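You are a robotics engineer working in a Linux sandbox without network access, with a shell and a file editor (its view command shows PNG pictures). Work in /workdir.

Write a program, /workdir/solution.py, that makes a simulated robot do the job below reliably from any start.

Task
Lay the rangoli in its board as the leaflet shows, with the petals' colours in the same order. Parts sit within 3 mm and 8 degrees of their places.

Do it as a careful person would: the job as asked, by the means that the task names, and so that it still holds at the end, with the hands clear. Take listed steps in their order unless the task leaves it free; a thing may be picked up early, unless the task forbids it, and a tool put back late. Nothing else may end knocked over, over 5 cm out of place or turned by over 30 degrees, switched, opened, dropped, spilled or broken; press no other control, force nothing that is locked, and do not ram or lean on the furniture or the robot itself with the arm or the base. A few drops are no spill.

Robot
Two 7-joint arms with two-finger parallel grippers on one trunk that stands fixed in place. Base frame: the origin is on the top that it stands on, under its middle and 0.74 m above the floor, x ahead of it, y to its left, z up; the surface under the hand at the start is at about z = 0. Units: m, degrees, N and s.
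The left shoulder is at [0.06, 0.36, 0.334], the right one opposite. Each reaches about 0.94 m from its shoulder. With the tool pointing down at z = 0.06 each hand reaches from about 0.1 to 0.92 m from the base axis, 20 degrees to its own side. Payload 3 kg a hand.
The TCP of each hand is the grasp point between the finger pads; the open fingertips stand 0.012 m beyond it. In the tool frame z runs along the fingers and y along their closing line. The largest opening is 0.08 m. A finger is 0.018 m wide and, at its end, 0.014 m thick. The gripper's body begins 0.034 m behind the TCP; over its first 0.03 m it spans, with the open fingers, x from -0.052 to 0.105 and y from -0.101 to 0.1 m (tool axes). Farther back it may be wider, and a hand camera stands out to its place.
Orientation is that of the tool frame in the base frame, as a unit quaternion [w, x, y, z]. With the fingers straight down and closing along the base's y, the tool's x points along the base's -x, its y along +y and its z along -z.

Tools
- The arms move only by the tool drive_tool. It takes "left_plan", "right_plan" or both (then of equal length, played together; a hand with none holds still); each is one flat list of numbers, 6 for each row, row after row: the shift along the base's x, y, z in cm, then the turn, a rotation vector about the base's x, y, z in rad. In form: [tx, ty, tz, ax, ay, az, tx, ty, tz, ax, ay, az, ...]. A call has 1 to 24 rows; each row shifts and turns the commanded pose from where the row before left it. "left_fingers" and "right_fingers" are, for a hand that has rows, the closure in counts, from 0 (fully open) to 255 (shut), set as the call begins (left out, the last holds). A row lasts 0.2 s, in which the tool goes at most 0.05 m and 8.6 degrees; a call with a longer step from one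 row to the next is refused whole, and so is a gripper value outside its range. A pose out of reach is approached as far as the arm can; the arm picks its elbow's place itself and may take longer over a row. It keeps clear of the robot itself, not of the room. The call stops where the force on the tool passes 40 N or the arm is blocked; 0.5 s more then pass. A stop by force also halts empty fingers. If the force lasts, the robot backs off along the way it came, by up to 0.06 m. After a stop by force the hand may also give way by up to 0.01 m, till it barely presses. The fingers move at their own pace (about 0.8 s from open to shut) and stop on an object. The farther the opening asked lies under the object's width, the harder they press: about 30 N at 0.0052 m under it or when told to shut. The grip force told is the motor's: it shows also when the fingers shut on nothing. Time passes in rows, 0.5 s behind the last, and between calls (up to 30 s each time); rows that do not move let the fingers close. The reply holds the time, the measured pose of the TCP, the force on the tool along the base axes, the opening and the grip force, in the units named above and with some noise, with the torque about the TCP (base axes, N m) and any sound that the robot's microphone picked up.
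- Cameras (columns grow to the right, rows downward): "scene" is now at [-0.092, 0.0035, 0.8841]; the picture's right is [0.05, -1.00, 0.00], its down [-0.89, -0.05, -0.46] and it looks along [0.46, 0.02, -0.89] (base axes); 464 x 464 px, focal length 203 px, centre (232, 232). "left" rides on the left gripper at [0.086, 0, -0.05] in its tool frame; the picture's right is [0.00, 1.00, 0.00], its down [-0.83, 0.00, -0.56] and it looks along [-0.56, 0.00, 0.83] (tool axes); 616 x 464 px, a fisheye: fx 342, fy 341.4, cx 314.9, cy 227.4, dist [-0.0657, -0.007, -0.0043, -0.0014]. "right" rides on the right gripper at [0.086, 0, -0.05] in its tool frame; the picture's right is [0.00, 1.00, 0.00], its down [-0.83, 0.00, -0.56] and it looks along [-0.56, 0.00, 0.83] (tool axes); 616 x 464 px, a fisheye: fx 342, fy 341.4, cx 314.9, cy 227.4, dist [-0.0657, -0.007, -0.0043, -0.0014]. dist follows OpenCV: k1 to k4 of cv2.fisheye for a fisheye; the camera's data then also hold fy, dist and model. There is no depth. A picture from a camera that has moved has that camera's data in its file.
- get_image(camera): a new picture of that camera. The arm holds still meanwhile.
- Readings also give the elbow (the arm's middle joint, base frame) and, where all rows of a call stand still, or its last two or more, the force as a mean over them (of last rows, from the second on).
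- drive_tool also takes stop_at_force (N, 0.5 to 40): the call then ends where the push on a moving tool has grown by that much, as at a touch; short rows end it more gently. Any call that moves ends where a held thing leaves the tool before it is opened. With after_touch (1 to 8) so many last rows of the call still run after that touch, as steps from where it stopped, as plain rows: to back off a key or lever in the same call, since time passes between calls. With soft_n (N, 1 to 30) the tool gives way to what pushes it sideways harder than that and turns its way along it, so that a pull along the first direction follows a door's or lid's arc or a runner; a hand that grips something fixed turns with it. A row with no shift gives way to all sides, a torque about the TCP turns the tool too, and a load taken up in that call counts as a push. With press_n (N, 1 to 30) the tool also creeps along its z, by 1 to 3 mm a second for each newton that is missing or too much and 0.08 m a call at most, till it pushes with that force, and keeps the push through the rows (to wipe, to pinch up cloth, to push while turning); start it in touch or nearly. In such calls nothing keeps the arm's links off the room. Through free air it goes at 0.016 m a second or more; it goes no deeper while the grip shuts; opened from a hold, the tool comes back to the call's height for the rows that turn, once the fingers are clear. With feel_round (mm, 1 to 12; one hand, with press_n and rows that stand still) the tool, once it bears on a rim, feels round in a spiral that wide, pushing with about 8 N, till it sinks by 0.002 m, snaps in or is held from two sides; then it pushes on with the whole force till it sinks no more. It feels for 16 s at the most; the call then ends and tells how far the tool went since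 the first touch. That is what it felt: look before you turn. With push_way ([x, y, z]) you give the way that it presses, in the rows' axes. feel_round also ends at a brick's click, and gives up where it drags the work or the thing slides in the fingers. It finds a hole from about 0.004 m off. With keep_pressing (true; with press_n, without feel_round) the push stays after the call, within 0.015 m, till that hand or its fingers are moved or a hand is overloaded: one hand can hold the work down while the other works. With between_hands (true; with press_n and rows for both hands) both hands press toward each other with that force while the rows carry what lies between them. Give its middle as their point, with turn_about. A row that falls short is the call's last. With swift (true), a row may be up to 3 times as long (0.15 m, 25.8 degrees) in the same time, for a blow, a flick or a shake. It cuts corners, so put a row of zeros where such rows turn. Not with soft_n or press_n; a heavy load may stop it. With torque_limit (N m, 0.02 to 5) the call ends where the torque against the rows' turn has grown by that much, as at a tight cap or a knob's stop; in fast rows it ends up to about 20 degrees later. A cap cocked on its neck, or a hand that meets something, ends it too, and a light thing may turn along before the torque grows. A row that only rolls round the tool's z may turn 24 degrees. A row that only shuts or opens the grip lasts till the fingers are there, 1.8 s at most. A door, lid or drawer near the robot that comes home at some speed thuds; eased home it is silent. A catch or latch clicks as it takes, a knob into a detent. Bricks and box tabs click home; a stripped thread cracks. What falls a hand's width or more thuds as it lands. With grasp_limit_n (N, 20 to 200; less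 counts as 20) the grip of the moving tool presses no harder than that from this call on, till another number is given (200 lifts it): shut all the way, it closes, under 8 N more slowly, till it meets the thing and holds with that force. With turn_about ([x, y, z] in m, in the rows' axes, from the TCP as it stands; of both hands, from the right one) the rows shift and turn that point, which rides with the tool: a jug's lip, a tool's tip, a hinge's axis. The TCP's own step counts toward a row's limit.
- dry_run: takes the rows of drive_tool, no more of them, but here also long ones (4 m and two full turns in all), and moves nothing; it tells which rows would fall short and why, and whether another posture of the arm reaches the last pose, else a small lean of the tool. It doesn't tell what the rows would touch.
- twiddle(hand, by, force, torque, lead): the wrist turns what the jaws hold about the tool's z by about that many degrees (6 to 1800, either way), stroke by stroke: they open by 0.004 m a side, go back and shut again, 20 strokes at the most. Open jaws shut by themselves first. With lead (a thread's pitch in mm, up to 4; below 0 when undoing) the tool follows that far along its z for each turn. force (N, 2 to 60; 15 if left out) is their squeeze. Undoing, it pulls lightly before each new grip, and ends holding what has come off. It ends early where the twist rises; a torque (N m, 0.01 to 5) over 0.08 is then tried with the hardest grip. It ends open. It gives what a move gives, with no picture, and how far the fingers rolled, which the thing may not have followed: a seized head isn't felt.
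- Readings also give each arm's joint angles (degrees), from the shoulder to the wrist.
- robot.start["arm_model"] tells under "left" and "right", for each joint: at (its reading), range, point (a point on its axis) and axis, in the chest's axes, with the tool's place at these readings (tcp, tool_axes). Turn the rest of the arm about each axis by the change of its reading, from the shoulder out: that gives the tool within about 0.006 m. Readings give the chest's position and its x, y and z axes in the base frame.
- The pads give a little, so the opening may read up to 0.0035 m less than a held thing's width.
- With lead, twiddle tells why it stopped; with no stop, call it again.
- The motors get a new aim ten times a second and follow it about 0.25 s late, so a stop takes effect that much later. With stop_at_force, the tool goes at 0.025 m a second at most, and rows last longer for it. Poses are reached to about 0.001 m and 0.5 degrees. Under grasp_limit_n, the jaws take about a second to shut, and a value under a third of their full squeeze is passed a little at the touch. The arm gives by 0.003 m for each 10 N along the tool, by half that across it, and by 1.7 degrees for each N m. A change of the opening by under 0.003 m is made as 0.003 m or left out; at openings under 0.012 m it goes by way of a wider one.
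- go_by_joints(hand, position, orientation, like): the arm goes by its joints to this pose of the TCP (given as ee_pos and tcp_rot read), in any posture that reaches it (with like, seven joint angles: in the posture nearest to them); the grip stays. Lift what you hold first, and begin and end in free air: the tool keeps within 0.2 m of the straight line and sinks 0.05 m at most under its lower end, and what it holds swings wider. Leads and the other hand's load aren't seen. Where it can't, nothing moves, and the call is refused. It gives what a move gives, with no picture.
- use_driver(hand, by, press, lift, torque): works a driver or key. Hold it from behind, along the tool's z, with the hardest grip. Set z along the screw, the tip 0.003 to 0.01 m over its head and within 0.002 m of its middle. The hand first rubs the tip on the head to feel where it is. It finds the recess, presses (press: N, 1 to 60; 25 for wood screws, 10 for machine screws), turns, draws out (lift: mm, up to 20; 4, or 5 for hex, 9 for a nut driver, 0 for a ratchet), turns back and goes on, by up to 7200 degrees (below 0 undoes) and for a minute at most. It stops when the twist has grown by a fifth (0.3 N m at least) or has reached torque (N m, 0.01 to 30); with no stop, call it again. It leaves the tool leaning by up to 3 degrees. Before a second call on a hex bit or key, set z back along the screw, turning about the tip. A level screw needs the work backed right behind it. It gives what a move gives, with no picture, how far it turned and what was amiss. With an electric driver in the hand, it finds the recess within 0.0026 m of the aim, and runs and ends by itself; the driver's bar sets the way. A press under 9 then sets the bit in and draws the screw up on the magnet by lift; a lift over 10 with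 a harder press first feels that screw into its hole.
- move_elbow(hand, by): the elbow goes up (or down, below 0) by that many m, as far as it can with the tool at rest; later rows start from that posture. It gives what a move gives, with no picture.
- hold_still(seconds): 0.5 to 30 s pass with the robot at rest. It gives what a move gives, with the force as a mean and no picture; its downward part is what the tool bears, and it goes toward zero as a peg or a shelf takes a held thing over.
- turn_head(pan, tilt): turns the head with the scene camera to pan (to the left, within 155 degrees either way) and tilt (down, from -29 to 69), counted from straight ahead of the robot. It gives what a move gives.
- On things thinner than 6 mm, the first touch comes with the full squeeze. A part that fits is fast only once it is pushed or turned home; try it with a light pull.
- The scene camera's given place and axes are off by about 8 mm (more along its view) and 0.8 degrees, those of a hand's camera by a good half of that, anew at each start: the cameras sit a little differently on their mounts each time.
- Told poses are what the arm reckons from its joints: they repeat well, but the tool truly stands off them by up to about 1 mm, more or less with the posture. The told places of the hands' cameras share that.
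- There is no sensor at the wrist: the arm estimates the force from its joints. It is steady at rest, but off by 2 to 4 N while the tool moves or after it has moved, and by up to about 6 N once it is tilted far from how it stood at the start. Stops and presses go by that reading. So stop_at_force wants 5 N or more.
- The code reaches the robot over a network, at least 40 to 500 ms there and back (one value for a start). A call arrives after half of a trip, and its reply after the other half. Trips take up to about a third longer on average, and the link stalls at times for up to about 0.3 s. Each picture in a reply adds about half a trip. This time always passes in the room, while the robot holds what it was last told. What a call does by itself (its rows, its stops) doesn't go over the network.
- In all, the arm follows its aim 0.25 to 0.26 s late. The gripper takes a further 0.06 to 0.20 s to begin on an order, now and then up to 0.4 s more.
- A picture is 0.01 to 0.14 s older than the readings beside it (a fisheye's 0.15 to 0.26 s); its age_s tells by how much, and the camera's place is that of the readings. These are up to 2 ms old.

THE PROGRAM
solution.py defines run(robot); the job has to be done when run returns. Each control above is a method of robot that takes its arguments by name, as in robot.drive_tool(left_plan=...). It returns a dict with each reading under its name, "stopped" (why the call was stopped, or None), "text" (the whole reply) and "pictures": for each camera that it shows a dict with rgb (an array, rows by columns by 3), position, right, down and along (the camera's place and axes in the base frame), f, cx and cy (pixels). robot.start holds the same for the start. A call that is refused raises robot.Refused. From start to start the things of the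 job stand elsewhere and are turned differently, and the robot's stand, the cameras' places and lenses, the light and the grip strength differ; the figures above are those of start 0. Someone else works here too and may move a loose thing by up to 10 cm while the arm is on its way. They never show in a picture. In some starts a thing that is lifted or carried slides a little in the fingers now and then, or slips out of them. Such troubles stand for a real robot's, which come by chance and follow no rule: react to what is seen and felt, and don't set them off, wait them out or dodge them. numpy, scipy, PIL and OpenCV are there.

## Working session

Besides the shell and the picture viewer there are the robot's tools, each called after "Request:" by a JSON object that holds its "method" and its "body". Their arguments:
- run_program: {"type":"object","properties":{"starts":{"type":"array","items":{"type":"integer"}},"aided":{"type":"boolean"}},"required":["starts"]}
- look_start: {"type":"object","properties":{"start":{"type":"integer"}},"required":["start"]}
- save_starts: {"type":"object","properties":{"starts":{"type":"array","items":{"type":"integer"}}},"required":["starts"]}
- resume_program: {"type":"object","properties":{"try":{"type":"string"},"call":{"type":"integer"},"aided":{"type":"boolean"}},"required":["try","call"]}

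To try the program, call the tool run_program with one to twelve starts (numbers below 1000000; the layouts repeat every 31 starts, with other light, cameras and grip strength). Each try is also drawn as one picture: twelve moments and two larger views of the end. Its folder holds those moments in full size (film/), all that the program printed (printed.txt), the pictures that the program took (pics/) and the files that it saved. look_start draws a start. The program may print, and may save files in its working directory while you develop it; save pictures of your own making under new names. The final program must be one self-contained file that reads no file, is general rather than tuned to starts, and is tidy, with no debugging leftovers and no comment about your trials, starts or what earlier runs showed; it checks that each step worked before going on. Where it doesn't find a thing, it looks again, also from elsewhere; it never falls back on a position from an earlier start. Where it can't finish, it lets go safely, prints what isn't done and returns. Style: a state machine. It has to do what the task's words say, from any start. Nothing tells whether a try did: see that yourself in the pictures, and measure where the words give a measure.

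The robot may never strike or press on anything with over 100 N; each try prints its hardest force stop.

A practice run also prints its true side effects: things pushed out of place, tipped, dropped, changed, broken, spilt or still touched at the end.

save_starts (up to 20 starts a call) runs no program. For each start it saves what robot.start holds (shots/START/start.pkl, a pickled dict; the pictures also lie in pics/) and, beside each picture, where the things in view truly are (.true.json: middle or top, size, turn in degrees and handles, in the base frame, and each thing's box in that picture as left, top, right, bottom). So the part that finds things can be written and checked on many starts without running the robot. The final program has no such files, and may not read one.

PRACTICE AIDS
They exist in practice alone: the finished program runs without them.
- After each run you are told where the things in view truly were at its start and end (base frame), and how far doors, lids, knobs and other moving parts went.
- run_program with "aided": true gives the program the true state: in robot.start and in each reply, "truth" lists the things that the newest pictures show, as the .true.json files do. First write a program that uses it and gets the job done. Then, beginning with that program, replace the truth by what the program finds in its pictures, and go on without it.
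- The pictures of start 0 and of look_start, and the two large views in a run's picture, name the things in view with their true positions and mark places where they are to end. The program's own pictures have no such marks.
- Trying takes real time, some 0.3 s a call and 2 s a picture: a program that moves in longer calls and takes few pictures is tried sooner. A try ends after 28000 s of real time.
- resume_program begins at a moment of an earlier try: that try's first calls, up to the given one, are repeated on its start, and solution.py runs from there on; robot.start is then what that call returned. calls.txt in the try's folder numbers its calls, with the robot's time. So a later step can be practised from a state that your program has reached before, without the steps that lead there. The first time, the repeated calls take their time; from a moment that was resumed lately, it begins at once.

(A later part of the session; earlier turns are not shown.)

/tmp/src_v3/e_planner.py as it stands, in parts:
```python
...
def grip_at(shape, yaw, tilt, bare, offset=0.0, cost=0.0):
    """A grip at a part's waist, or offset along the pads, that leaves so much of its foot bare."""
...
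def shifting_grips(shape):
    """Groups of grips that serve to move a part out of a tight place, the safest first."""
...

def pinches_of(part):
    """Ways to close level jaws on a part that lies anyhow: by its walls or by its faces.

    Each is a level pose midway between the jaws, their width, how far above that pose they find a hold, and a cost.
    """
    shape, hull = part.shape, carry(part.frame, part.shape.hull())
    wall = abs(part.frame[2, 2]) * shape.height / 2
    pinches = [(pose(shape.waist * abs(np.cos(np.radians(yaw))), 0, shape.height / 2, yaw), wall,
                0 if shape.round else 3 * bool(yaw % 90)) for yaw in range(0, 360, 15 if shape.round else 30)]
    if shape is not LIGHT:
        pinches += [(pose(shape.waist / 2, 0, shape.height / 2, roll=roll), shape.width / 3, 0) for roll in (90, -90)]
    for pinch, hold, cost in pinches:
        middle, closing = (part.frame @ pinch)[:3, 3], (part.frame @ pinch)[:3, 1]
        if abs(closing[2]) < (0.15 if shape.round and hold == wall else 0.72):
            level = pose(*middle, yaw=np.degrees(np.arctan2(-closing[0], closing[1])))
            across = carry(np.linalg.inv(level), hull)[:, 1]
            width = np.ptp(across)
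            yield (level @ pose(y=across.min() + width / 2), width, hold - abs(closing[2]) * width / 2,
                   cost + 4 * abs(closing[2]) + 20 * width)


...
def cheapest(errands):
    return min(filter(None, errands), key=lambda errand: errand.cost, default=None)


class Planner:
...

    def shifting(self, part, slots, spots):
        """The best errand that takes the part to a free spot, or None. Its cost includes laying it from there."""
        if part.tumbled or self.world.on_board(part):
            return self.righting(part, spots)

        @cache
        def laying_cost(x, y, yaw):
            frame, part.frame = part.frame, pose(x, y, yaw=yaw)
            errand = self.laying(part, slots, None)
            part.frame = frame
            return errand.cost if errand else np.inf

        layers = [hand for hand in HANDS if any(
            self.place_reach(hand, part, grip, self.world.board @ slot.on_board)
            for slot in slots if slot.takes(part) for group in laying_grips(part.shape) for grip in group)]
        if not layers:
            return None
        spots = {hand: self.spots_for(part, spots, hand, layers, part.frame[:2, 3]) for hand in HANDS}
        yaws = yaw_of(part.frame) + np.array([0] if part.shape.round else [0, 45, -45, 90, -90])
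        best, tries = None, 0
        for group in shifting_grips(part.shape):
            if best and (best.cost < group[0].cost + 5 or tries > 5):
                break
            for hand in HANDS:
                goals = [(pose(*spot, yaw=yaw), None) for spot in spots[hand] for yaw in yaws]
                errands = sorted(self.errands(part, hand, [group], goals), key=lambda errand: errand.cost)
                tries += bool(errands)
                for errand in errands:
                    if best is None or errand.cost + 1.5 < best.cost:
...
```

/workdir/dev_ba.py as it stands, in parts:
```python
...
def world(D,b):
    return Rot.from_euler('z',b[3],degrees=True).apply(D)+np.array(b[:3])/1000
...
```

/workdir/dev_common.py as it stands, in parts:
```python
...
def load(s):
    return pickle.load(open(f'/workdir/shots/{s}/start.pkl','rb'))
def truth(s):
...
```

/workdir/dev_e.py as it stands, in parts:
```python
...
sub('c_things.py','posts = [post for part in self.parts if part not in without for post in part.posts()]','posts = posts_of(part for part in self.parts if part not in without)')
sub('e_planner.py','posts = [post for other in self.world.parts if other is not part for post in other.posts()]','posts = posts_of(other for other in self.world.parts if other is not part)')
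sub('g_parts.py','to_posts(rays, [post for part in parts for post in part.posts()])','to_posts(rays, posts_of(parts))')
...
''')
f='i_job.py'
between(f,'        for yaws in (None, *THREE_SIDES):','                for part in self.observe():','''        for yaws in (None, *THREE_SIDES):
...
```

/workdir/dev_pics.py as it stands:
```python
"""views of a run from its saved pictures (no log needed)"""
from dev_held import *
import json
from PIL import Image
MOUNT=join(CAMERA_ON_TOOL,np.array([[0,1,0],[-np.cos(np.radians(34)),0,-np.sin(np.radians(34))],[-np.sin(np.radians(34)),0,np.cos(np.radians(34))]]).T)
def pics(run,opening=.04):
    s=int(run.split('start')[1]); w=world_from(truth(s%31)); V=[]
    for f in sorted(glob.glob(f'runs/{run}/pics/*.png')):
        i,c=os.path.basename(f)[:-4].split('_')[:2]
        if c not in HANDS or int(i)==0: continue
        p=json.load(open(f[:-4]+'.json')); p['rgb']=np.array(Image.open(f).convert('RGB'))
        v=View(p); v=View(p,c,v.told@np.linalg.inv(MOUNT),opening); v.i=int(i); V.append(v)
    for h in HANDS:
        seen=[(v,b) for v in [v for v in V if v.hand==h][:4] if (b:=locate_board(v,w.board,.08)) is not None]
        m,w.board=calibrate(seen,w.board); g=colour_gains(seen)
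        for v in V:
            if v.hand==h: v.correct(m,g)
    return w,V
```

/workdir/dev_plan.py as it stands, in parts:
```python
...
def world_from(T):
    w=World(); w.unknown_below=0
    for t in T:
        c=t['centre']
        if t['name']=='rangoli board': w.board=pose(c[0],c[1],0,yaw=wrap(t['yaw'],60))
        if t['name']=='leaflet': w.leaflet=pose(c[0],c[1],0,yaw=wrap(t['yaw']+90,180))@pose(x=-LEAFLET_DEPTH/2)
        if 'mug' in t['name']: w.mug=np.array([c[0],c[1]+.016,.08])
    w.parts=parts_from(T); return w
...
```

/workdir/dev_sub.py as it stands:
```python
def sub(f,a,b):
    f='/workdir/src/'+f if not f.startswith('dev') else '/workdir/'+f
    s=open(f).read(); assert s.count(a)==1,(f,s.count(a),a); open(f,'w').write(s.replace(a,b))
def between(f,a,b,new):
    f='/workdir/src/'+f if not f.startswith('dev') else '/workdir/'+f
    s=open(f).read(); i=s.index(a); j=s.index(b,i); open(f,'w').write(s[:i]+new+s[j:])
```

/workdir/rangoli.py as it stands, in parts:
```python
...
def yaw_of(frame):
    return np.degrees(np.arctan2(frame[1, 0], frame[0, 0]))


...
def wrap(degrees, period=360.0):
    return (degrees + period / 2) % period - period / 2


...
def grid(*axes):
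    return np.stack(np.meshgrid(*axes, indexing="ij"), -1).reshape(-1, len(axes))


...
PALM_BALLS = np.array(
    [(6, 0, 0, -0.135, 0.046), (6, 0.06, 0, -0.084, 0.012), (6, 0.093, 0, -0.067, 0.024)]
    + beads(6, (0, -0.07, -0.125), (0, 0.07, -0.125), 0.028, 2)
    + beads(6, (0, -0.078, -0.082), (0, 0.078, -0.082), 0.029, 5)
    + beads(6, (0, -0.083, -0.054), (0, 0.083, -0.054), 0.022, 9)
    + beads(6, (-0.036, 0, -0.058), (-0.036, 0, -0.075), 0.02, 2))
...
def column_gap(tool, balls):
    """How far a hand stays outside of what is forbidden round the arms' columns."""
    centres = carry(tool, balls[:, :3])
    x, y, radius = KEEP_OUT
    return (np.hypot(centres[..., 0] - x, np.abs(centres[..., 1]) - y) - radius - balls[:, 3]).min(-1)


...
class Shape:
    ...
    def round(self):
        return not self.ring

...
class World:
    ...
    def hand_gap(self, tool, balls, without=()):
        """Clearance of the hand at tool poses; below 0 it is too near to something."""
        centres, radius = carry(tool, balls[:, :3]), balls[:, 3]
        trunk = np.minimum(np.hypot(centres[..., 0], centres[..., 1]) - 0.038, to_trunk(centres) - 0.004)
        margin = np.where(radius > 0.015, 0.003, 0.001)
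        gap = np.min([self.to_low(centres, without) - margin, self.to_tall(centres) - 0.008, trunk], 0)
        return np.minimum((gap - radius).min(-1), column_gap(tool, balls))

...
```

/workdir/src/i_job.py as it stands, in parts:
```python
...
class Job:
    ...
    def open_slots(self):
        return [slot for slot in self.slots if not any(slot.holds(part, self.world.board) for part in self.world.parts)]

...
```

```bash
cd /workdir && cat src/i_*.py
```

```text
# ---------------------------------------------------------------- the job

MOST_SETBACKS, MOST_SURVEYS = 60, 5
EMPTY_WIDTH = 0.012
ANY_SIDE, THREE_SIDES = range(0, 360, 30), (range(0, 120, 30), range(120, 240, 30), range(240, 360, 30))
STEEP, ASLANT = (25, 10, -5), (-10, 0, 10, 25)      # tilts of the tool for a look; at 25 degrees it is straight down


class GiveUp(Exception):
    pass


class Job:
    """The state machine. Each state is a method that returns the next one.

    stand_back -> find_board -> calibrate -> read_leaflet -> survey -> choose, and then for each part
    approach -> grasp -> bring -> align -> lower -> release -> check -> choose; at the end inspect -> finish.
    A step that has not worked leads back to choose, if need be by way of divert or dropped. For a part that is
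    lacking, choose leads to search, examine or survey.
    """

    def __init__(self, robot):
        self.arms, self.world = Arms(robot), World()
        self.planner = Planner(self.world, self.arms.joints, self.arms.can_take)
        self.cameras = {hand: (np.eye(4), 1) for hand in HANDS}
        self.hand = "right"                 # the one at work; the other is parked
        self.slots = []
        self.spots = self.bare = None       # places round the board, and which of them have been seen bare
        self.errand = None
        self.holding = False                # whether the errand's part is in the fingers
        self.grip = None                    # the tool in that part's frame
        self.target = None                  # the tool pose that sets it down
        self.catches = 0                    # how often it has caught on something on the way down
        self.shift = np.zeros(2)            # of its aim, away from where it has caught
        self.doubt = None                   # a place that wants another look
        self.looks = []                     # the pictures of the last survey or search
        self.setbacks = self.surveys = 0

    def run(self):
        state = self.stand_back
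        while state:
            try:
                state = state()
            except (GiveUp, self.arms.robot.Refused) as trouble:
                print(f"Giving up: {trouble}")
                state = None if state == self.finish else self.finish

    def setback(self, what, then):
        print(what)
        self.setbacks += 1
        if self.setbacks > MOST_SETBACKS:
            raise GiveUp("too many setbacks")
        return then

    # ------------------------------------------------------------ moving and looking

    def rise(self, hand, height):
        """Takes a hand straight up, if it is lower than that."""
        aim = self.arms.aim[hand]
        if aim[2, 3] < height - 0.002:
            self.arms.drive(hand, (raised(aim, height - aim[2, 3]), 0.12))

    def travel(self, hand, goal, load=None):
        """Brings an arm into a posture, after parking the other. Returns whether it got there."""
        if hand != self.hand:
            if not self.travel(self.hand, PARKED):
                return False
            self.hand = hand
        for lift in (0, 0.05):
            self.rise(hand, self.arms.aim[hand][2, 3] + lift)
            route = self.planner.route(hand, goal, self.arms.width(hand), load)
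            if route and all(self.arms.swing(hand, joints) for joints in route):
                return True
            if self.holding and self.arms.reading["stopped"]:
                break
        return False

    def visit(self, target, distance, yaws=ANY_SIDE, tilts=STEEP, hands=HANDS):
        """Brings the camera of the nearest hand that can to where it looks at a target."""
        for hand in sorted(hands, key=lambda hand: np.linalg.norm(target - SHOULDER[hand]) - 0.2 * (hand == self.hand)):
            joints = self.planner.viewpoint(hand, target, distance, yaws, tilts)
            if joints is not None and self.travel(hand, joints):
                return True
        return False

    def picture(self):
        return self.arms.view(self.hand).correct(*self.cameras[self.hand])

    def follow_board(self, view):
        """The board as this picture shows it, or None. If it has been moved, so have the parts on it."""
        world = self.world
        board = measure_board(view, world.board)
        if board is None:
            board = locate_board(view, world.board, 0.12)
        slack = 0.002 + 0.016 * np.linalg.norm(view.place - world.board[:3, 3])
        if board is not None and np.abs(carry(board, BOARD_DOTS) - carry(world.board, BOARD_DOTS))[:, :2].max() > slack:
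            print("The board has been moved")
            for part in world.parts:
                if apart(part.frame, world.board) < BOARD_RADIUS:
                    part.frame = levelled(board) @ np.linalg.inv(world.board) @ part.frame
            world.board = levelled(board)
        return board

    def observe(self, view=None):
        """Brings the world up to date with a picture. Returns the parts that it shows."""
        view, world = view or self.picture(), self.world
        if apart(view.tool, world.board) < BOARD_RADIUS:
            board = self.follow_board(view)
            if board is not None:
                view.frame = world.board @ np.linalg.inv(board) @ view.frame
        mug = spot_mug(view, world)
        if mug is not None:
            world.mug = mug
        self.bare |= looks_bare(view, world, self.spots)
        before = list(world.parts)
        seen = recognise(view, world)
        discover(view, world, kinds_of(self.open_slots()), seen)
        for part in before:
            if part not in world.parts and any(slot.takes(part) for slot in self.lacking()):
                self.doubt = part.frame
        return seen

    def unconfirmed(self, slots):
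        """Looks at the board, from here and then from other sides. Returns the slots that no picture shows filled."""
        world = self.world
        for yaws in (None, *THREE_SIDES):
            places = [world.board @ slot.on_board for slot in slots]
            if slots and (yaws is None or self.visit((0.4 * world.board + 0.6 * places[0])[:3, 3], 0.2, yaws, ASLANT)):
                for part in world.parts:
                    if any(slot.takes(part) and apart(part.frame, place) < 0.01 for slot, place in zip(slots, places)):
                        part.seen_from = np.inf
                for part in self.observe():
                    for slot in [slot for slot in slots if slot.holds(part, world.board)]:
                        part.frame, part.seen_from = world.board @ slot.on_board, 0
                        slots = [other for other in slots if other is not slot]
        return slots

    def measure_grip(self, view):
        """Notes how the held part sits in the fingers. Returns whether that is well enough to lay it."""
        expected = view.tool @ np.linalg.inv(self.grip)
        held = fit_held(view, self.errand.part, expected)
        if held is None:
            return False
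        if self.catches:
            tipped = (held - expected)[:2, 2]           # a rim pushes up the side that meets it
            self.shift += 0.001 * tipped / max(np.linalg.norm(tipped), 0.04)
        self.grip = np.linalg.inv(held) @ view.tool
        off = self.errand.pick.grip.on_part @ np.linalg.inv(self.grip)
        return lean_of(off) < 7 and -0.0045 < off[2, 3] < 0.002 and np.linalg.norm(off[:2, 3]) < 0.005

    def is_empty(self):
        """Whether the part has left the fingers."""
        if self.arms.reading["stopped"]:
            self.arms.wait(0.5)
        return self.arms.width(self.hand) < EMPTY_WIDTH

    # ------------------------------------------------------------ what is left to do

    def open_slots(self):
        return [slot for slot in self.slots if not any(slot.holds(part, self.world.board) for part in self.world.parts)]

    def loose_parts(self):
        return [part for part in self.world.parts if not any(slot.holds(part, self.world.board) for slot in self.slots)]

    def lacking(self):
        """The slots of whose kind too few parts are known."""
        return [slot for slot in self.slots
                if sum(map(slot.takes, self.world.parts)) < sum(map(slot.takes, self.slots))]

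    # ------------------------------------------------------------ states: getting to know the table

    def stand_back(self):
        for hand in HANDS:
            self.rise(hand, 0.36)
        for hand in HANDS:
            self.hand = hand
            if not self.travel(hand, PARKED):
                raise GiveUp(f"the {hand} arm cannot get out of the way")
        return self.find_board

    def overviews(self):
        """Pictures of the whole table: from the head, then from high above with the hands."""
        yield self.arms.view("scene")
        for pan in (0, 35, -35):
            self.arms.robot.turn_head(pan=pan, tilt=62)
            yield self.arms.view("scene")
        for x, y in grid((0.3, 0.5), (0.2, -0.2)):
            if self.visit(np.array([x, y, 0]), 0.55):
                yield self.picture()

    def find_board(self):
        world = self.world
        for view in self.overviews():
            if world.board is None:
                world.board = spot_board(view, pose(x=0.4), 0.45)
            if world.leaflet is None:
                world.leaflet = spot_leaflet(view, pose(x=0.55), (0.2, 0.5, 0, 24))
            if world.board is not None and world.leaflet is not None:
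                world.unknown_below = MUG_HEIGHT + 0.01
                spots = spread_of((0.38, 0.38, 0), (0.02, 0.02, 1))
                self.spots = spots[np.linalg.norm(spots, axis=1) < 0.38] + world.board[:3, 3]
                self.bare = np.zeros(len(self.spots), bool)
                return self.calibrate
        raise GiveUp("the board or the leaflet is not to be seen")

    def calibrate(self):
        """Looks at the board from several sides and slants with each hand, to learn where its camera truly sits."""
        world = self.world
        for hand in HANDS:
            views = []
            heading = np.degrees(np.arctan2(*(world.board[:3, 3] - SHOULDER[hand])[1::-1]))
            for distance, turn, tilts in ((0.3, 180, STEEP), (0.25, 90, ASLANT), (0.22, -20, STEEP), (0.25, 0, ASLANT),
                                          (0.3, 45, STEEP), (0.25, 135, ASLANT), (0.3, -60, STEEP), (0.35, 90, STEEP)):
                yaws = heading + MIRROR[hand] * turn + np.array([0, 30, -30])
                if len(views) < 4 and self.visit(world.board[:3, 3], distance, yaws, tilts, [hand]):
                    view = self.picture()
                    board = locate_board(view, world.board, 0.12)
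                    if board is not None:
                        views = [(other, seen) for other, seen in views if apart(seen, board) < 0.03] + [(view, board)]
                        world.board = levelled(board)
            if len(views) < 2:
                return self.setback(f"The {hand} hand has had no good look at the board", self.calibrate)
            mount, world.board = calibrate(views, world.board)
            self.cameras[hand] = mount, colour_gains(views)
        return self.read_leaflet

    def read_leaflet(self):
        world = self.world
        for distance, turn in ((0.22, 0), (0.26, 25), (0.26, -25), (0.32, 0), (0.18, 0)):
            target = carry(world.leaflet @ PAGE, PANELS[-1:, :3] * [1, 1, 0])[0]
            if self.visit(target, distance, yaw_of(world.leaflet) + turn + np.array([0, 25, -25]), (-20, -5)):
                view = self.picture()
                leaflet = spot_leaflet(view, world.leaflet, (0.1, 0.1, 0, 8))
                if leaflet is not None:
                    world.leaflet, self.slots = leaflet, read_design(view, leaflet) or []
                if self.slots:
                    world.board = world.board @ pose(yaw=-60 * round((yaw_of(world.board) + 30 - yaw_of(leaflet)) / 60))
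                    print("The leaflet's petals, anticlockwise:", ", ".join(slot.colour for slot in self.slots[2:]))
                    return self.survey
        raise GiveUp("the leaflet cannot be read")

    def survey(self):
        """Looks over the table from above, each time from where most of it is still unseen."""
        world, arms = self.world, self.arms
        self.surveys += 1
        if self.surveys > MOST_SURVEYS:
            raise GiveUp("a part is missing or out of reach")
        cells = grid(np.arange(0.03, 0.72, 0.025), np.arange(-0.85, 0.86, 0.025), [0.01])
        cells = cells[(np.linalg.norm(cells - world.board[:3, 3], axis=1) < 0.66)
                      & (to_trunk(cells) > 0.015) & (world.to_leaflet(cells) > 0.015)]
        unseen, height = np.ones(len(cells), bool), 0.36 - 0.03 * self.surveys
        world.parts, self.looks = [part for part in world.parts if not part.tumbled], []
        for part in self.loose_parts():
            part.seen_from = np.inf
        for hand, share in ((self.hand, cells[:, 1] * MIRROR[self.hand] < 0), (OTHER[self.hand], True)):
            lookouts = np.reshape(self.planner.lookouts(hand, height), (-1, 7))
            nearest_first = lookouts[np.argsort(joint_distance(lookouts, arms.joints(hand)))]
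            if not any(self.travel(hand, joints) for joints in nearest_first[:3]):
                continue
            view = self.picture()
            mount = np.linalg.inv(view.tool) @ view.frame
            covers = np.array([overlooks(view, world, cells, tool_pose(hand, joints) @ mount) for joints in lookouts])
            while True:
                if view:
                    self.observe(view)
                    self.looks.append(view)
                    unseen &= ~overlooks(view, world, cells, view.frame)
                gains = (covers & unseen & share).sum(1)
                best = (gains / (1 + 0.3 * joint_distance(lookouts, arms.joints(hand)))).argmax()
                if gains[best] < 4:
                    break
                covers[best] = False
                view = self.travel(hand, lookouts[best]) and self.picture()
        world.unknown_below = 0
        self.planner.failed.clear()
        print("To be laid:", ", ".join(map(str, self.loose_parts())))
        return self.choose

    def search(self):
        """Looks round a doubtful place; from further sides as long as a part is lacking."""
        target = levelled(self.doubt, 0.01)[:3, 3]
        self.looks = []
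        for yaws, tilts in ((ANY_SIDE, STEEP), *((yaws, ASLANT) for yaws in THREE_SIDES)):
            if self.visit(target, 0.25, yaws, tilts):
                self.looks.append(self.picture())
                self.observe(self.looks[-1])
                if not self.lacking():
                    break
        self.doubt = None
        return self.choose

    def examine(self):
        """A lacking part may have tumbled. Where its colour has shown, it is looked at from three sides."""
        looks, self.looks, world = self.looks, [], self.world
        for shape, colour in kinds_of(self.lacking()):
            for place in odd_places(looks, world, shape, colour):
                if (shape, colour) not in kinds_of(self.lacking()):
                    break
                views = [self.picture() for yaws in THREE_SIDES if self.visit(place, 0.2, yaws, ASLANT)]
                for view in views:
                    self.observe(view)
                if len(views) > 1 and (shape, colour) in kinds_of(self.lacking()):
                    part = fit_tumbled(views, world, shape, colour, place)
                    if part:
                        print(f"The {part} has tumbled")
                        world.parts.append(part)
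        return self.choose

    # ------------------------------------------------------------ states: laying one part

    def best_errand(self, parts, slots):
        """The best way to lay one of some parts; else to bring it, or what hems it in, to where it can be taken."""
        planner, spots = self.planner, self.spots[self.bare, :2]
        errand = cheapest(planner.laying(part, slots, self.hand) for part in parts)
        if errand and errand.cost > AWKWARD:
            return cheapest([errand, planner.shifting(errand.part, self.open_slots(), spots)])
        errand = errand or cheapest(planner.shifting(part, self.open_slots(), spots) for part in parts)
        loose, far_spots = self.loose_parts(), spots[to_posts(self.spots[self.bare], posts_of(parts)) > 0.1]
        gaps = {other: gap_between(other, parts) + 0.025 * (other not in loose) for other in self.world.parts
                if other not in parts and (other in loose or not other.shape.round)}
        for other in sorted(gaps, key=gaps.get):
            if not errand and gaps[other] < 0.055:
                errand = planner.shifting(other, self.open_slots(), far_spots)
        return errand

    def choose(self):
        """Picks the next errand. Stray parts go first, the topmost of them; then the parts in the leaflet's order."""
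        open_slots, loose = self.open_slots(), self.loose_parts()
        if self.doubt is not None:
            return self.search
        if not open_slots:
            return self.inspect
        if self.looks and self.lacking():
            return self.examine
        due = [slot for slot in open_slots if slot.shape is open_slots[0].shape]
        strays = [part for part in loose if part.tumbled or self.world.on_board(part)]
        strays.sort(key=lambda part: -part.posts()[0, 3])
        tasks = [([part], due if len(strays) < 2 else []) for part in strays]
        tasks.append(([part for part in loose if part not in strays and any(slot.takes(part) for slot in due)], due))
        self.errand = next(filter(None, (self.best_errand(*task) for task in tasks)), None)
        return self.approach if self.errand else self.survey

    def approach(self):
        """Goes to above the part and makes sure from close by that it lies as expected."""
        errand, part = self.errand, self.errand.part
        if not self.travel(errand.hand, errand.pick_joints):
            self.planner.failed.append((errand.hand, errand.pick.top, errand.pick_joints))
            return self.setback(f"The hand cannot get to the {part}", self.choose)
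        self.looks = []
        if part.tumbled:
            return self.grasp
        expected, was_loose, part.seen_from = part.frame, part in self.loose_parts(), np.inf
        if part not in self.observe():
            self.world.parts = [other for other in self.world.parts if other is not part]
            self.planner.failed.append((errand.hand, errand.pick.top, errand.pick_joints))
            self.doubt = expected if self.lacking() else None
            return self.setback(f"The {part} is not where it was", self.choose)
        if was_loose and part not in self.loose_parts():
            return self.setback(f"The {part} lies in its place already", self.choose)
        errand.pick = self.planner.pick_reach(errand.hand, part, errand.pick.grip)
        if errand.pick is None or apart(part.frame, expected) > 0.012:
            return self.setback(f"The {part} has to be taken in another way", self.choose)
        return self.grasp

    def grasp(self):
        arms, hand, part, pick = self.arms, self.hand, self.errand.part, self.errand.pick
        top = arms.aim[hand]
        if not arms.in_reach(hand, pick.tool):
            self.planner.failed.append((hand, pick.tool, arms.joints(hand)))
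            return self.setback(f"The hand cannot get down to the {part}", self.choose)
        arms.drive(hand, (raised(pick.tool, 0.03), 0.025), (raised(pick.tool, 0.016), 0.025), (pick.tool, 0.015),
                   feeling=True, opening=pick.opening)
        if arms.tool(hand)[2, 3] < pick.tool[2, 3] + 0.003:
            arms.fingers(hand, 0)
            narrowest = EMPTY_WIDTH if part.tumbled else part.shape.width - 0.007
            if narrowest < arms.width(hand) < pick.grip.width + 0.005:
                self.holding, self.grip, self.catches, self.shift = True, pick.grip.on_part, 0, np.zeros(2)
                self.world.parts.remove(part)
                arms.drive(hand, (raised(arms.aim[hand], 0.03), 0.1), (top, 0.12))
                return self.bring
            arms.fingers(hand, pick.opening)
        arms.drive(hand, (raised(arms.aim[hand], 0.03), 0.1), (top, 0.12))
        self.planner.failed.append((hand, pick.tool, arms.joints(hand)))
        if part.tumbled:
            self.world.parts.remove(part)
        self.doubt = part.frame
        return self.setback(f"The fingers have not got hold of the {part}", self.choose)

    def bring(self):
        """Carries the part to above its goal."""
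        errand, grip = self.errand, self.errand.pick.grip
        load = errand.part.balls()
        load[:, :3] = carry(np.linalg.inv(grip.on_part), load[:, :3])
        for _ in range(4):
            if self.is_empty():
                return self.dropped
            joints, reach = self.planner.hover(self.hand, errand.part, grip, errand.goal)
            if reach is None:
                break
            if self.travel(self.hand, joints, load):
                self.target = reach.tool
                if not errand.slot:
                    self.grip = grip.on_part
                return self.align if errand.slot else self.lower
            if not self.is_empty():
                self.planner.failed.append((self.hand, reach.top, joints))
        return self.setback(f"There is no way to bring the {errand.part} to its place", self.divert)

    def align(self):
        """Measures the held part and its slot in one picture, and so where the tool has to go."""
        errand, part, world = self.errand, self.errand.part, self.world
        view = self.picture()
        well_held, board = self.measure_grip(view), self.follow_board(view)
        if not well_held:
            self.arms.wait(0.5)
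        if self.is_empty():
            return self.dropped
        if board is None:
            self.doubt = world.board
            return self.setback("The board is not to be seen", self.divert)
        if not well_held:
            return self.setback(f"The {part} has slid in the fingers", self.divert)
        goal, errand.goal = board @ errand.slot.on_board, world.board @ errand.slot.on_board
        dish = part.shape is LIGHT and fit_part(view, DISH, "red", (board @ pose(z=BOARD_TOP))[None], LYING)
        if dish:
            goal[:3, 3] += 0.7 * ((dish.frame @ pose(z=DISH_FLOOR)) - goal)[:3, 3]
        if part.shape.round:
            goal = goal @ pose(yaw=yaw_of(view.tool @ np.linalg.inv(self.grip)) - yaw_of(goal))
        elif part.shape is SMALL:
            goal = goal @ pose(x=-0.0005)               # its tip has the least room in the pocket
        self.target = pose(*self.shift) @ goal @ self.grip
        if apart(self.target, view.tool) > 0.035:
            return self.setback("The place has moved", self.bring)
        return self.lower

    def lower(self):
        """Feels its way down with the part. If that catches on a rim, it is lifted and measured once more."""
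        arms, hand, target, errand = self.arms, self.hand, self.target, self.errand
        top = arms.aim[hand]
        if not arms.in_reach(hand, raised(target, 0.04), target):
            self.planner.failed.append((hand, target, arms.joints(hand)))
            return self.setback(f"The hand cannot get down with the {errand.part}", self.bring)
        if arms.drive(hand, (raised(target, 0.045), 0.1), (raised(target, 0.025 if errand.slot else 0.04), 0.1)):
            arms.drive(hand, (raised(target, 0.012), 0.025), (raised(target, 0.007), 0.02), (target, 0.006),
                       feeling=True)
        short = arms.tool(hand)[2, 3] - target[2, 3]
        if self.is_empty():
            return self.dropped
        if short < (0.0013 if errand.slot else 0.03 if self.catches else 0.008):
            return self.release
        arms.drive(hand, (raised(arms.aim[hand], 0.03), 0.08), (top, 0.12))
        self.catches += 1
        return self.setback(f"The {errand.part} has caught on something",
                            self.align if errand.slot and self.catches < 3 else self.divert)

    def release(self):
        arms, hand, part = self.arms, self.hand, self.errand.part
        part.frame, part.seen_from = self.target @ np.linalg.inv(self.grip), np.inf
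        arms.fingers(hand, arms.width(hand) + 0.008)
        self.holding = False
        if not part.tumbled:
            self.world.parts.append(part)
        self.rise(hand, max(CARRY_HEIGHT, arms.aim[hand][2, 3] + 0.06))
        return self.check

    def check(self):
        part, slot = self.errand.part, self.errand.slot
        if slot is None:
            if part not in self.observe():
                self.doubt = part.frame
            return self.setback(f"The {part} has been set aside for a better grip", self.choose)
        if self.unconfirmed([slot]):
            return self.setback(f"The {slot} is not seen to lie right", self.choose)
        print(f"Laid: the {slot}")
        return self.choose

    def divert(self):
        """Gives up the errand's goal for a free spot on the table, or for where the part has come from."""
        errand, part = self.errand, self.errand.part
        self.planner.mishaps.append((self.hand, errand.goal @ errand.pick.grip.on_part))
        if not errand.slot:
            self.bare &= np.linalg.norm(self.spots - errand.goal[:3, 3], axis=1) > 0.08
        spots = self.planner.spots_for(part, self.spots[self.bare, :2], self.hand, [self.hand], errand.goal[:2, 3])
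        held = self.arms.aim[self.hand] @ np.linalg.inv(errand.pick.grip.on_part)
        standing = errand.goal if part.tumbled else levelled(held)
        for goal in [moved_to(standing, spot, turn) for turn in (0, 45, -45) for spot in spots] + [part.frame]:
            if apart(goal, errand.goal) > 0.01 and self.planner.hover(self.hand, part, errand.pick.grip, goal)[1]:
                errand.goal, errand.slot = goal, None
                return self.bring
        raise GiveUp(f"there is no place to put the {part} down")

    def dropped(self):
        self.holding, self.doubt = False, self.arms.tool(self.hand)
        self.rise(self.hand, CARRY_HEIGHT)
        self.arms.fingers(self.hand, FULL_OPENING)
        return self.setback(f"The {self.errand.part} has slipped out of the fingers", self.choose)

    # ------------------------------------------------------------ states: the end

    def inspect(self):
        """A last look at all the parts but the dish, which the tea light hides."""
        self.visit(self.world.board[:3, 3], 0.2)
        for slot in self.unconfirmed(self.slots[1:]):
            print(f"The {slot} is not seen to lie right")
        return self.setback("The rangoli has to be mended", self.choose) if self.open_slots() else self.finish

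    def finish(self):
        arms, hand = self.arms, self.hand
        if self.holding:
            arms.drive(hand, (raised(arms.aim[hand], 0.015 - arms.aim[hand][2, 3]), 0.025), feeling=True)
            arms.fingers(hand, arms.width(hand) + 0.008)
            self.holding = False
        self.rise(hand, CARRY_HEIGHT)
        self.travel(hand, PARKED)
        undone = ", ".join(map(str, self.open_slots())) if self.slots else "all of the rangoli"
        print(f"Not laid: {undone}" if undone else "The rangoli is laid")


def run(robot):
    Job(robot).run()
```

```bash
cd /workdir && cat src/h_*.py; cat dev_moved.py; ps aux | grep python | head
```

```text
# ---------------------------------------------------------------- driving the robot

ROW_TIME, MOST_ROWS = 0.2, 24
TOUCH_FORCE, GRIP_FORCE = 8.0, 20.0


class Arms:
    """The robot's controls in terms of poses, with its last readings."""

    def __init__(self, robot):
        self.robot, self.reading = robot, robot.start
        self.aim = {hand: self.tool(hand) for hand in HANDS}
        self.verdicts = {}

    def joints(self, hand):
        return np.array(self.reading[f"{hand}_joint angles"], float)

    def tool(self, hand):
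        w, x, y, z = self.reading[f"{hand}_tcp_rot"]
        return join(np.array(self.reading[f"{hand}_ee_pos"], float), Rotation.from_quat([x, y, z, w]).as_matrix())

    def width(self, hand):
        return self.reading[f"{hand}_width"]

    def rows(self, hand, legs):
        """Rows that lead from the present aim through the legs, each a pose and a speed."""
        rows, last = [], self.aim[hand]
        for target, speed in legs:
            shift = target[:3, 3] - last[:3, 3]
            turn = Rotation.from_matrix(target[:3, :3] @ last[:3, :3].T).as_rotvec()
            count = int(max(np.linalg.norm(shift) / (speed * ROW_TIME), np.degrees(np.linalg.norm(turn)) / 7)) + 1
            rows += [np.r_[shift * 100, turn] / count] * count
            last = target
        return np.array(rows)

    def in_reach(self, hand, *targets):
        rows = self.rows(hand, [(target, 0.2) for target in targets])[:MOST_ROWS]
        return "fall short" not in self.robot.dry_run(**{f"{hand}_plan": rows.ravel().tolist()})["text"]

    def can_take(self, hand, tool):
        """Whether any posture of the arm reaches a pose."""
        key = hand, tool.round(3).tobytes()
        if key not in self.verdicts:
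            text = self.robot.dry_run(**{f"{hand}_plan": self.rows(hand, [(tool, 1)]).sum(0).tolist()})["text"]
            self.verdicts[key] = "fall short" not in text or "another posture" in text
        return self.verdicts[key]

    def drive(self, hand, *legs, feeling=False, opening=None):
        """Moves along straight legs. Returns whether the hand went all the way."""
        rows, extras = self.rows(hand, legs), {}
        if feeling:
            extras["stop_at_force"] = TOUCH_FORCE
        if opening is not None:
            extras["grasp_limit_n"] = GRIP_FORCE
            extras[f"{hand}_fingers"] = round(255 * (1 - min(opening / FULL_OPENING, 1)))
        for first in range(0, len(rows), MOST_ROWS):
            plan = rows[first:first + MOST_ROWS].ravel().tolist()
            self.reading = self.robot.drive_tool(**{f"{hand}_plan": plan}, **extras)
            if self.reading["stopped"]:
                break
        arrived = not self.reading["stopped"] and np.linalg.norm((self.tool(hand) - legs[-1][0])[:3, 3]) < 0.004
        self.aim[hand] = legs[-1][0] if arrived else self.tool(hand)
        return arrived

    def fingers(self, hand, opening):
        self.drive(hand, (self.aim[hand], 1), opening=opening)

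    def wait(self, seconds):
        self.reading = self.robot.hold_still(seconds=seconds)

    def swing(self, hand, goal, splits=3):
        """Goes straight through joint space, in pieces short enough for the controller to take them so."""
        way = np.linspace(self.joints(hand), goal, 13)
        places = tool_pose(hand, way)[:, :3, 3]
        sinks = places[:, 2].min() < places[[0, -1], 2].min() - 0.006
        bulges = np.linalg.norm(places - np.linspace(places[0], places[-1], 13), axis=1).max() > 0.13
        middle = way[places[:, 2].argmin() if sinks else 6]
        if (sinks or bulges) and splits:
            return self.swing(hand, middle, splits - 1) and self.swing(hand, goal, splits - 1)
        target = tool_pose(hand, goal)
        x, y, z, w = Rotation.from_matrix(target[:3, :3]).as_quat().tolist()
        try:
            self.reading = self.robot.go_by_joints(hand=hand, position=target[:3, 3].tolist(),
                                                   orientation=[w, x, y, z], like=goal.tolist())
        except self.robot.Refused:
            long = splits and np.abs(goal - way[0]).max() > 25
            return bool(long) and self.swing(hand, middle, splits - 1) and self.swing(hand, goal, splits - 1)
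        arrived = not self.reading["stopped"] and np.linalg.norm((self.tool(hand) - target)[:3, 3]) < 0.006
        self.aim[hand] = target if arrived else self.tool(hand)
        return arrived

    def view(self, camera):
        """A picture taken after the arm has come to rest."""
        time.sleep(0.35)
        picture = self.robot.get_image(camera=camera)["pictures"][camera]
        return View(picture, camera, self.tool(camera), self.width(camera)) if camera in HANDS else View(picture)


"""can every part be taken after it has been moved to somewhere tight?"""
import sys,time,pickle
from dev_plan import *
from multiprocessing import Pool
def cases(n,seed=0):
    rng=np.random.default_rng(seed); out=[]; W=[world_from(truth(s)) for s in range(31)]
    while len(out)<n:
        s=rng.integers(31); w=W[s]; k=rng.integers(len(w.parts)); p=w.parts[k]
        a=rng.uniform(0,2*np.pi); d=rng.uniform(.03,.1); f=pose(p.frame[0,3]+d*np.cos(a),p.frame[1,3]+d*np.sin(a),0,rng.uniform(0,360))
        o=carry(f,p.shape.outline())+[0,0,.01]; mug=w.mug if w.mug is not None else np.array([.68,w.board[1,3]+.53,.08])
        g=dict(trunk=to_trunk(o).min(),low=w.to_low(o*[1,1,0]+[0,0,.0199],[p]).min(),tall=min(w.to_leaflet(o).min(),to_posts(o,[(*mug[:2],.05,.08)]).min()))
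        g['low']=to_posts(o,posts_of(q for q in w.parts if q is not p)+[(*w.board[:2,3],BOARD_RADIUS,RIM_TOP)]).min()
        if g['trunk']<.018 or g['low']<.008 or g['tall']<.01 or f[0,3]<.03 or f[0,3]>.72: continue
        if g['trunk']<.05 or (g['tall']<.04 and rng.random()<.5) or rng.random()<.01: out.append((s,k,f,g))
    return out
def can(h,T): return column_gap(T,hand_balls(.04))>.005
def solve(c):
    s,k,f,g=c; w=world_from(truth(s)); p=w.parts[k]; p.frame=f; S=slots_std()
    w.mug=w.mug if w.mug is not None else np.array([.68,w.board[1,3]+.53,.08])
    J=Job.__new__(Job); J.world=w; J.planner=Planner(w,lambda h:PARKED,can); J.slots=S; J.hand='right'
    sp=spread_of((.38,.38,0),(.02,.02,1)); J.spots=sp[np.linalg.norm(sp,axis=1)<.38]+w.board[:3,3]; J.bare=(J.spots[:,0]>.05)&(J.spots[:,0]<.66)
    t=time.process_time(); n=0
    while n<4:
        e=J.best_errand([p],[x for x in S if x.shape is p.shape]); n+=1
        if not e or e.part is p: break
        e.part.frame=e.goal
    ok=bool(e) and e.part is p
    if ok: ok=J.planner.route(e.hand,e.pick_joints,.08) is not None or 'noroute'
    return ok,n,time.process_time()-t,e and (e.hand,round(180-lean_of(e.pick.tool)),round(e.pick.tool[2,3]*1e3),bool(e.slot))
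if __name__=='__main__':
    C=cases(int(sys.argv[1]),int(sys.argv[2]) if len(sys.argv)>2 else 0)
    with Pool() as pool: R=pool.map(solve,C,1)
    pickle.dump((C,R),open('/tmp/moved.pkl','wb'))
    for name,test in(('column',lambda c:c[3]['trunk']<.05 and abs(c[2][1,3])>.18),('pole',lambda c:c[3]['trunk']<.05 and abs(c[2][1,3])<=.18),('tall',lambda c:c[3]['trunk']>=.05 and c[3]['tall']<.04),('other',lambda c:c[3]['trunk']>=.05 and c[3]['tall']>=.04)):
        X=[(c,r) for c,r in zip(C,R) if test(c)]; print(name,len(X),'fail',sum(r[0] is not True for c,r in X),'time max %.0f mean %.1f'%(max(r[2] for c,r in X),np.mean([r[2] for c,r in X])))
        for c,r in [x for x in X if x[1][0] is not True][:12]: print('   ',c[0],world_from(truth(c[0])).parts[c[1]].shape.name,c[2][:2,3],round(yaw_of(c[2])),{k:round(float(v)*1e3) for k,v in c[3].items()},r[0])
agent    10295  0.0  0.0   4320  2616 ?        S    09:34   0:00 grep python
```

```bash
cd /workdir; cat /tmp/bash_jobs.1000/23afbae447cd/stdout | tail -60; cat /tmp/bash_jobs.1000/23afbae447cd/stderr | tail; cat dev_plan.py | head -60
```

```text
2
column 134 fail 24 time max 24 mean 6.0
    4 tea light [ 0.164 -0.319] 25 {'trunk': 22, 'low': 90, 'tall': 311} False
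    24 lamp dish [ 0.173 -0.399] 105 {'trunk': 22, 'low': 83, 'tall': 330} False
    4 small petal [ 0.103 -0.473] -69 {'trunk': 28, 'low': 107, 'tall': 391} False
    17 small petal [ 0.169 -0.299] -174 {'trunk': 34, 'low': 29, 'tall': 353} False
    27 large petal [0.109 0.244] -65 {'trunk': 21, 'low': 87, 'tall': 436} False
    3 large petal [0.173 0.329] 40 {'trunk': 19, 'low': 124, 'tall': 433} False
    3 small petal [ 0.174 -0.366] -70 {'trunk': 27, 'low': 106, 'tall': 324} False
    8 small petal [ 0.177 -0.368] -60 {'trunk': 29, 'low': 62, 'tall': 315} False
    25 large petal [0.125 0.463] 158 {'trunk': 32, 'low': 112, 'tall': 336} False
    4 small petal [ 0.143 -0.436] 32 {'trunk': 27, 'low': 55, 'tall': 339} False
    2 small petal [ 0.156 -0.432] 66 {'trunk': 37, 'low': 141, 'tall': 384} False
    30 small petal [ 0.154 -0.439] 4 {'trunk': 33, 'low': 147, 'tall': 367} False
pole 46 fail 1 time max 15 mean 2.8
    12 small petal [0.084 0.012] 97 {'trunk': 23, 'low': 95, 'tall': 383} False
tall 84 fail 2 time max 9 mean 2.2
    0 large petal [0.69  0.361] 149 {'trunk': 530, 'low': 150, 'tall': 35} False
    0 large petal [0.66  0.301] 38 {'trunk': 502, 'low': 130, 'tall': 32} False
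other 36 fail 0 time max 16 mean 1.9

real	10m9.413s
user	19m58.113s
sys	0m0.910s
import sys,time
from dev_common import truth,load
from rangoli import *
np.set_printoptions(precision=3,suppress=True,linewidth=200)
LAYING_ORDER=(DISH,LIGHT,SMALL,LARGE)
def parts_from(T):
    out=[]
    for t in T:
        n=t['name']; c=t['centre']
        if 'petal' in n: sh=LARGE if 'large' in n else SMALL; col=n.split()[1]
        elif 'dish' in n: sh,col=DISH,'red'
        elif 'light' in n: sh,col=LIGHT,'white'
        else: continue
        out.append(Part(sh,col,pose(c[0],c[1],t['foot_top_z'][0],yaw=t['yaw'])))
    return out
def world_from(T):
    w=World(); w.unknown_below=0
    for t in T:
        c=t['centre']
        if t['name']=='rangoli board': w.board=pose(c[0],c[1],0,yaw=wrap(t['yaw'],60))
        if t['name']=='leaflet': w.leaflet=pose(c[0],c[1],0,yaw=wrap(t['yaw']+90,180))@pose(x=-LEAFLET_DEPTH/2)
        if 'mug' in t['name']: w.mug=np.array([c[0],c[1]+.016,.08])
    w.parts=parts_from(T); return w
def slots_std():
    S=[Slot(DISH,'red',pose(z=BOARD_TOP)),Slot(LIGHT,'white',pose(z=BOARD_TOP+DISH_FLOOR))]
    for k in range(6): S.append(Slot(SMALL,['green','yellow'][k%2],pose(yaw=-60*k)@pose(x=SMALL.ring,z=BOARD_TOP)))
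    for k in range(6): S.append(Slot(LARGE,['orange','pink','blue'][k%3],pose(yaw=30-60*k)@pose(x=LARGE.ring,z=BOARD_TOP)))
    return S
if __name__=='__main__':
  print(tool_pose('right',PARKED))
  for s in map(int,sys.argv[1:]):
    w=world_from(truth(s)); S=slots_std(); done=[]; w.mug=w.mug if w.mug is not None else np.array([.68,w.board[1,3]+.53,.08]); J={h:PARKED.copy() for h in HANDS}; P=Planner(w,lambda h:J[h],lambda h,T:column_gap(T,hand_balls(.04))>.006); hand='right'
    spots=grid(np.arange(.1,.66,.02),np.arange(-.7,.7,.02)); spots=spots[np.linalg.norm(spots-w.board[:2,3],axis=1)<.38]; log=[]; t0=time.time()
    for sh in LAYING_ORDER:
        while True:
            todo=[p for p in w.parts if p.shape is sh and p not in done]
            if not todo: break
            es=[e for p in todo if (e:=P.laying(p,S,hand))]
            if not es or min(e.cost for e in es)>7.5:
                es+=[e for p in ([min(es,key=lambda e:e.cost).part] if es else todo) if (e:=P.shifting(p,S,spots))]
            if not es:
                print('  STUCK',[(str(p),p.frame[:2,3],round(yaw_of(p.frame))) for p in todo]); w.parts=[p for p in w.parts if p not in todo]; break
            e=min(es,key=lambda e:e.cost)
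            if e.hand!=hand: J[hand]=PARKED.copy()
            hand=e.hand
            r1=P.route(hand,e.pick_joints,e.pick.opening); J[hand]=e.pick_joints
            q,_=P.hover(hand,e.part,e.pick.grip,e.goal)
            b=e.part.balls(); b[:,:3]=carry(np.linalg.inv(e.pick.grip.on_part),b[:,:3])
            w.parts.remove(e.part); r2=P.route(hand,q,e.pick.grip.width,b); w.parts.append(e.part)
            zmax=0
            if r2:
                for a,b2 in zip([J[hand]]+r2,r2): zmax=max(zmax,tool_pose(hand,np.linspace(a,b2,10))[:,2,3].max())
            J[hand]=q
            tilt=round(180-lean_of(e.pick.tool))
            if not r1 or not r2 or e.cost>9 or zmax>.16: print('   ',e.part,e.part.frame[:2,3],hand,'slot' if e.slot else e.goal[:2,3],'tilt',tilt,'cost %.1f'%e.cost,e.pick_joints.round(),r1 and len(r1),r2 and len(r2),'zmax %.2f'%zmax)
            log.append(hand[0].upper() if e.slot else hand[0])
            e.part.frame=e.goal
            if e.slot: done.append(e.part); S.remove(e.slot)
    print(s,''.join(log),round(time.time()-t0,1),flush=True)
```

```bash
cd /workdir && cp -r src /tmp/src_v4b && python - <<'EOF'
from dev_sub import *
sub('e_planner.py','''def pinches_of(part):''','''@cache
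def cramped_grips(shape):
    """Many more grips, also high ones and ones far along the pads, for where none of the others has room."""
    farthest = min(0.3 * shape.length, 0.009 if shape.round else 0.016)
    return sorted((grip_at(shape, yaw, tilt, bare, offset,
                           200 * abs(offset) + 400 * bare + (0 if shape.round else min(abs(wrap(yaw, 180)) / 10, 4)))
                   for yaw, tilt, bare, offset in grid(range(0, 360, 6), (-12, -20, -26, -30, -33, -36, 35, 45, 52, 58),
                                                       (0.005, 0.008, 0.011), np.linspace(-farthest, farthest, 7))
                   if abs(offset) <= 0.009 or abs(wrap(yaw, 180)) < 25), key=lambda grip: grip.cost)


def pinches_of(part):''')
sub('e_planner.py','''    def shifting(self, part, slots, spots):
        """The best errand that takes the part to a free spot, or None. Its cost includes laying it from there."""
''','''    def last_resorts(self, part):
        """Those of the cramped grips that leave the palm some room, each as a group."""
        grips = cramped_grips(part.shape)
        tools = part.frame @ np.array([grip.on_part for grip in grips])
        clear = np.flatnonzero(column_gap(tools, PALM_BALLS[:, 1:]) > 0.005)
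        return [[grips[i]] for i in clear[self.world.hand_gap(tools[clear], PALM_BALLS[:, 1:], [part]) >= 0]]

    def shifting(self, part, slots, spots, cramped=False):
        """The best errand that takes the part to a free spot, or None. Its cost includes laying it from there."""
''')
sub('e_planner.py','''np.array([0] if part.shape.round else [0, 45, -45, 90, -90])
        best, tries = None, 0
        for group in shifting_grips(part.shape):''','''np.array([0] if part.shape.round and not cramped else [0, 45, -45, 90, -90])
        best, tries = None, 0
        for group in self.last_resorts(part) if cramped else shifting_grips(part.shape):''')
sub('i_job.py','''                errand = planner.shifting(other, self.open_slots(), far_spots)
        return errand
''','''                errand = planner.shifting(other, self.open_slots(), far_spots)
        return errand or cheapest(planner.shifting(part, self.open_slots(), spots, cramped=True) for part in parts)
''')
EOF
sh build.sh; cp /tmp/moved.pkl /tmp/moved0.pkl
cat > dev_moved2.py <<'EOF'
from dev_moved import *
C,R=pickle.load(open('/tmp/moved0.pkl','rb'))
F=[c for c,r in zip(C,R) if r[0] is not True]
if __name__=='__main__':
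    with Pool() as pool: R2=pool.map(solve,F,1)
    for i,(c,r) in enumerate(zip(F,R2)): print(i,c[0],world_from(truth(c[0])).parts[c[1]].shape.name,c[2][:2,3],round(yaw_of(c[2])),{k:round(float(v)*1e3) for k,v in c[3].items()},'d %.0f'%(1e3*np.hypot(c[2][0,3]-.065,abs(c[2][1,3])-.353)),r[0],r[1],round(r[2]),r[3])
EOF
time OMP_NUM_THREADS=1 python dev_moved2.py
```

```text
0 4 tea light [ 0.164 -0.319] 25 {'trunk': 22, 'low': 90, 'tall': 311} d 105 False 1 7 None
1 24 lamp dish [ 0.173 -0.399] 105 {'trunk': 22, 'low': 83, 'tall': 330} d 118 True 1 15 ('right', 52, 17, False)
2 4 small petal [ 0.103 -0.473] -69 {'trunk': 28, 'low': 107, 'tall': 391} d 126 True 1 13 ('right', 52, 17, False)
3 17 small petal [ 0.169 -0.299] -174 {'trunk': 34, 'low': 29, 'tall': 353} d 118 True 1 10 ('left', 20, 22, False)
4 27 large petal [0.109 0.244] -65 {'trunk': 21, 'low': 87, 'tall': 436} d 118 True 1 9 ('right', 30, 18, False)
5 3 large petal [0.173 0.329] 40 {'trunk': 19, 'low': 124, 'tall': 433} d 110 False 1 7 None
6 3 small petal [ 0.174 -0.366] -70 {'trunk': 27, 'low': 106, 'tall': 324} d 109 True 1 7 ('left', 33, 24, False)
7 8 small petal [ 0.177 -0.368] -60 {'trunk': 29, 'low': 62, 'tall': 315} d 113 False 1 6 None
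8 25 large petal [0.125 0.463] 158 {'trunk': 32, 'low': 112, 'tall': 336} d 125 True 1 12 ('left', 52, 17, False)
9 4 small petal [ 0.143 -0.436] 32 {'trunk': 27, 'low': 55, 'tall': 339} d 114 False 2 17 None
10 2 small petal [ 0.156 -0.432] 66 {'trunk': 37, 'low': 141, 'tall': 384} d 121 True 1 11 ('right', 20, 19, False)
11 30 small petal [ 0.154 -0.439] 4 {'trunk': 33, 'low': 147, 'tall': 367} d 124 True 1 15 ('right', 52, 17, False)
12 20 small petal [ 0.128 -0.256] 40 {'trunk': 32, 'low': 45, 'tall': 373} d 116 True 2 15 ('left', 30, 18, False)
13 17 small petal [ 0.15  -0.433] 122 {'trunk': 24, 'low': 100, 'tall': 376} d 117 True 1 15 ('right', 52, 17, False)
14 9 small petal [ 0.129 -0.454] 67 {'trunk': 33, 'low': 124, 'tall': 398} d 119 True 1 11 ('right', 20, 19, False)
15 17 small petal [ 0.155 -0.436] -77 {'trunk': 31, 'low': 101, 'tall': 376} d 123 True 1 12 ('right', 52, 17, False)
16 29 small petal [ 0.096 -0.25 ] 124 {'trunk': 27, 'low': 109, 'tall': 413} d 108 False 1 6 None
17 14 small petal [ 0.155 -0.286] 71 {'trunk': 29, 'low': 65, 'tall': 338} d 112 True 1 8 ('left', 33, 24, False)
18 12 small petal [0.084 0.012] 97 {'trunk': 23, 'low': 95, 'tall': 383} d 341 True 1 9 ('left', 30, 18, False)
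19 4 small petal [ 0.161 -0.386] 118 {'trunk': 19, 'low': 63, 'tall': 319} d 101 False 1 6 None
20 8 small petal [ 0.16 -0.4 ] 114 {'trunk': 22, 'low': 100, 'tall': 336} d 106 False 1 6 None
21 24 lamp dish [ 0.159 -0.298] 77 {'trunk': 19, 'low': 98, 'tall': 337} d 109 True 1 14 ('left', 33, 24, False)
22 29 small petal [ 0.125 -0.27 ] -118 {'trunk': 18, 'low': 90, 'tall': 388} d 102 True 1 7 ('left', 30, 21, False)
23 28 small petal [ 0.116 -0.263] 154 {'trunk': 28, 'low': 72, 'tall': 364} d 103 False 1 6 None
24 0 large petal [0.69  0.361] 149 {'trunk': 530, 'low': 150, 'tall': 35} d 625 False 1 4 None
25 4 small petal [ 0.156 -0.429] 132 {'trunk': 26, 'low': 23, 'tall': 331} d 119 True 2 25 ('right', 52, 17, False)
26 0 large petal [0.66  0.301] 38 {'trunk': 502, 'low': 130, 'tall': 32} d 597 False 1 7 None
real	2m32.539s
user	4m41.756s
sys	0m1.176s
```

```bash
cd /workdir && cat dev_replay.py; ls runs | tail -30; cat dev_show.sh
```

```text
from dev_pics import *
np.set_printoptions(precision=3,suppress=True)
class Still:
    start={f'{h}_{k}':v for h in HANDS for k,v in(('joint angles',PARKED),('tcp_rot',[0,0,1,0]),('ee_pos',[.5,0,.3]),('width',.08))}
def job_from(run,last):
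    w,V=pics(run,.08); J=Job(Still); J.planner.can_take=lambda h,T:column_gap(T,hand_balls(.04))>.006
    W=J.world; W.board=w.board; W.leaflet=spot_leaflet(V[8],w.leaflet,(.1,.1,0,8)); W.unknown_below=0
    J.slots=read_design(V[8],W.leaflet); W.board=W.board@pose(yaw=-60*round((yaw_of(W.board)+30-yaw_of(W.leaflet))/60))
    spots=spread_of((0.38,0.38,0),(0.02,0.02,1)); J.spots=spots[np.linalg.norm(spots,axis=1)<0.38]+W.board[:3,3]; J.bare=np.zeros(len(J.spots),bool)
    for v in V[9:]:
        if v.i<=last: J.observe(v)
    return J,V
if __name__=='__main__':
    J,V=job_from(sys.argv[1],int(sys.argv[2])); W=J.world
    print('mug',W.mug,'bare',J.bare.sum())
    for p in W.parts: print(p,p.frame[:3,3],round(yaw_of(p.frame)),round(lean_of(p.frame)))
    n=J.choose(); e=J.errand; print(n.__name__, e and (str(e.part),e.hand,e.slot and str(e.slot),e.goal[:2,3],e.cost))
026_start17
026_start43
026_start48
026_start5
026_start52
026_start54
027_start55
027_start56
027_start57
027_start59
027_start60
027_start61
027_start62
027_start63
027_start64
027_start65
027_start66
027_start67
028_start106
028_start110
028_start111
028_start115
028_start116
028_start68
028_start69
028_start70
028_start71
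028_start72
028_start73
028_start89
grep -v -E "seen-true|held-true|     down|^Laid|mounts|To be laid|leaflet's|posture off|stand_back|find_board|calibrate|read_leaflet" runs/$1/out.txt | sed 's/it found no way there; nothing moved/noway/; s/  */ /g; s/\. / /g' | cut -c1-${2:-190}
```

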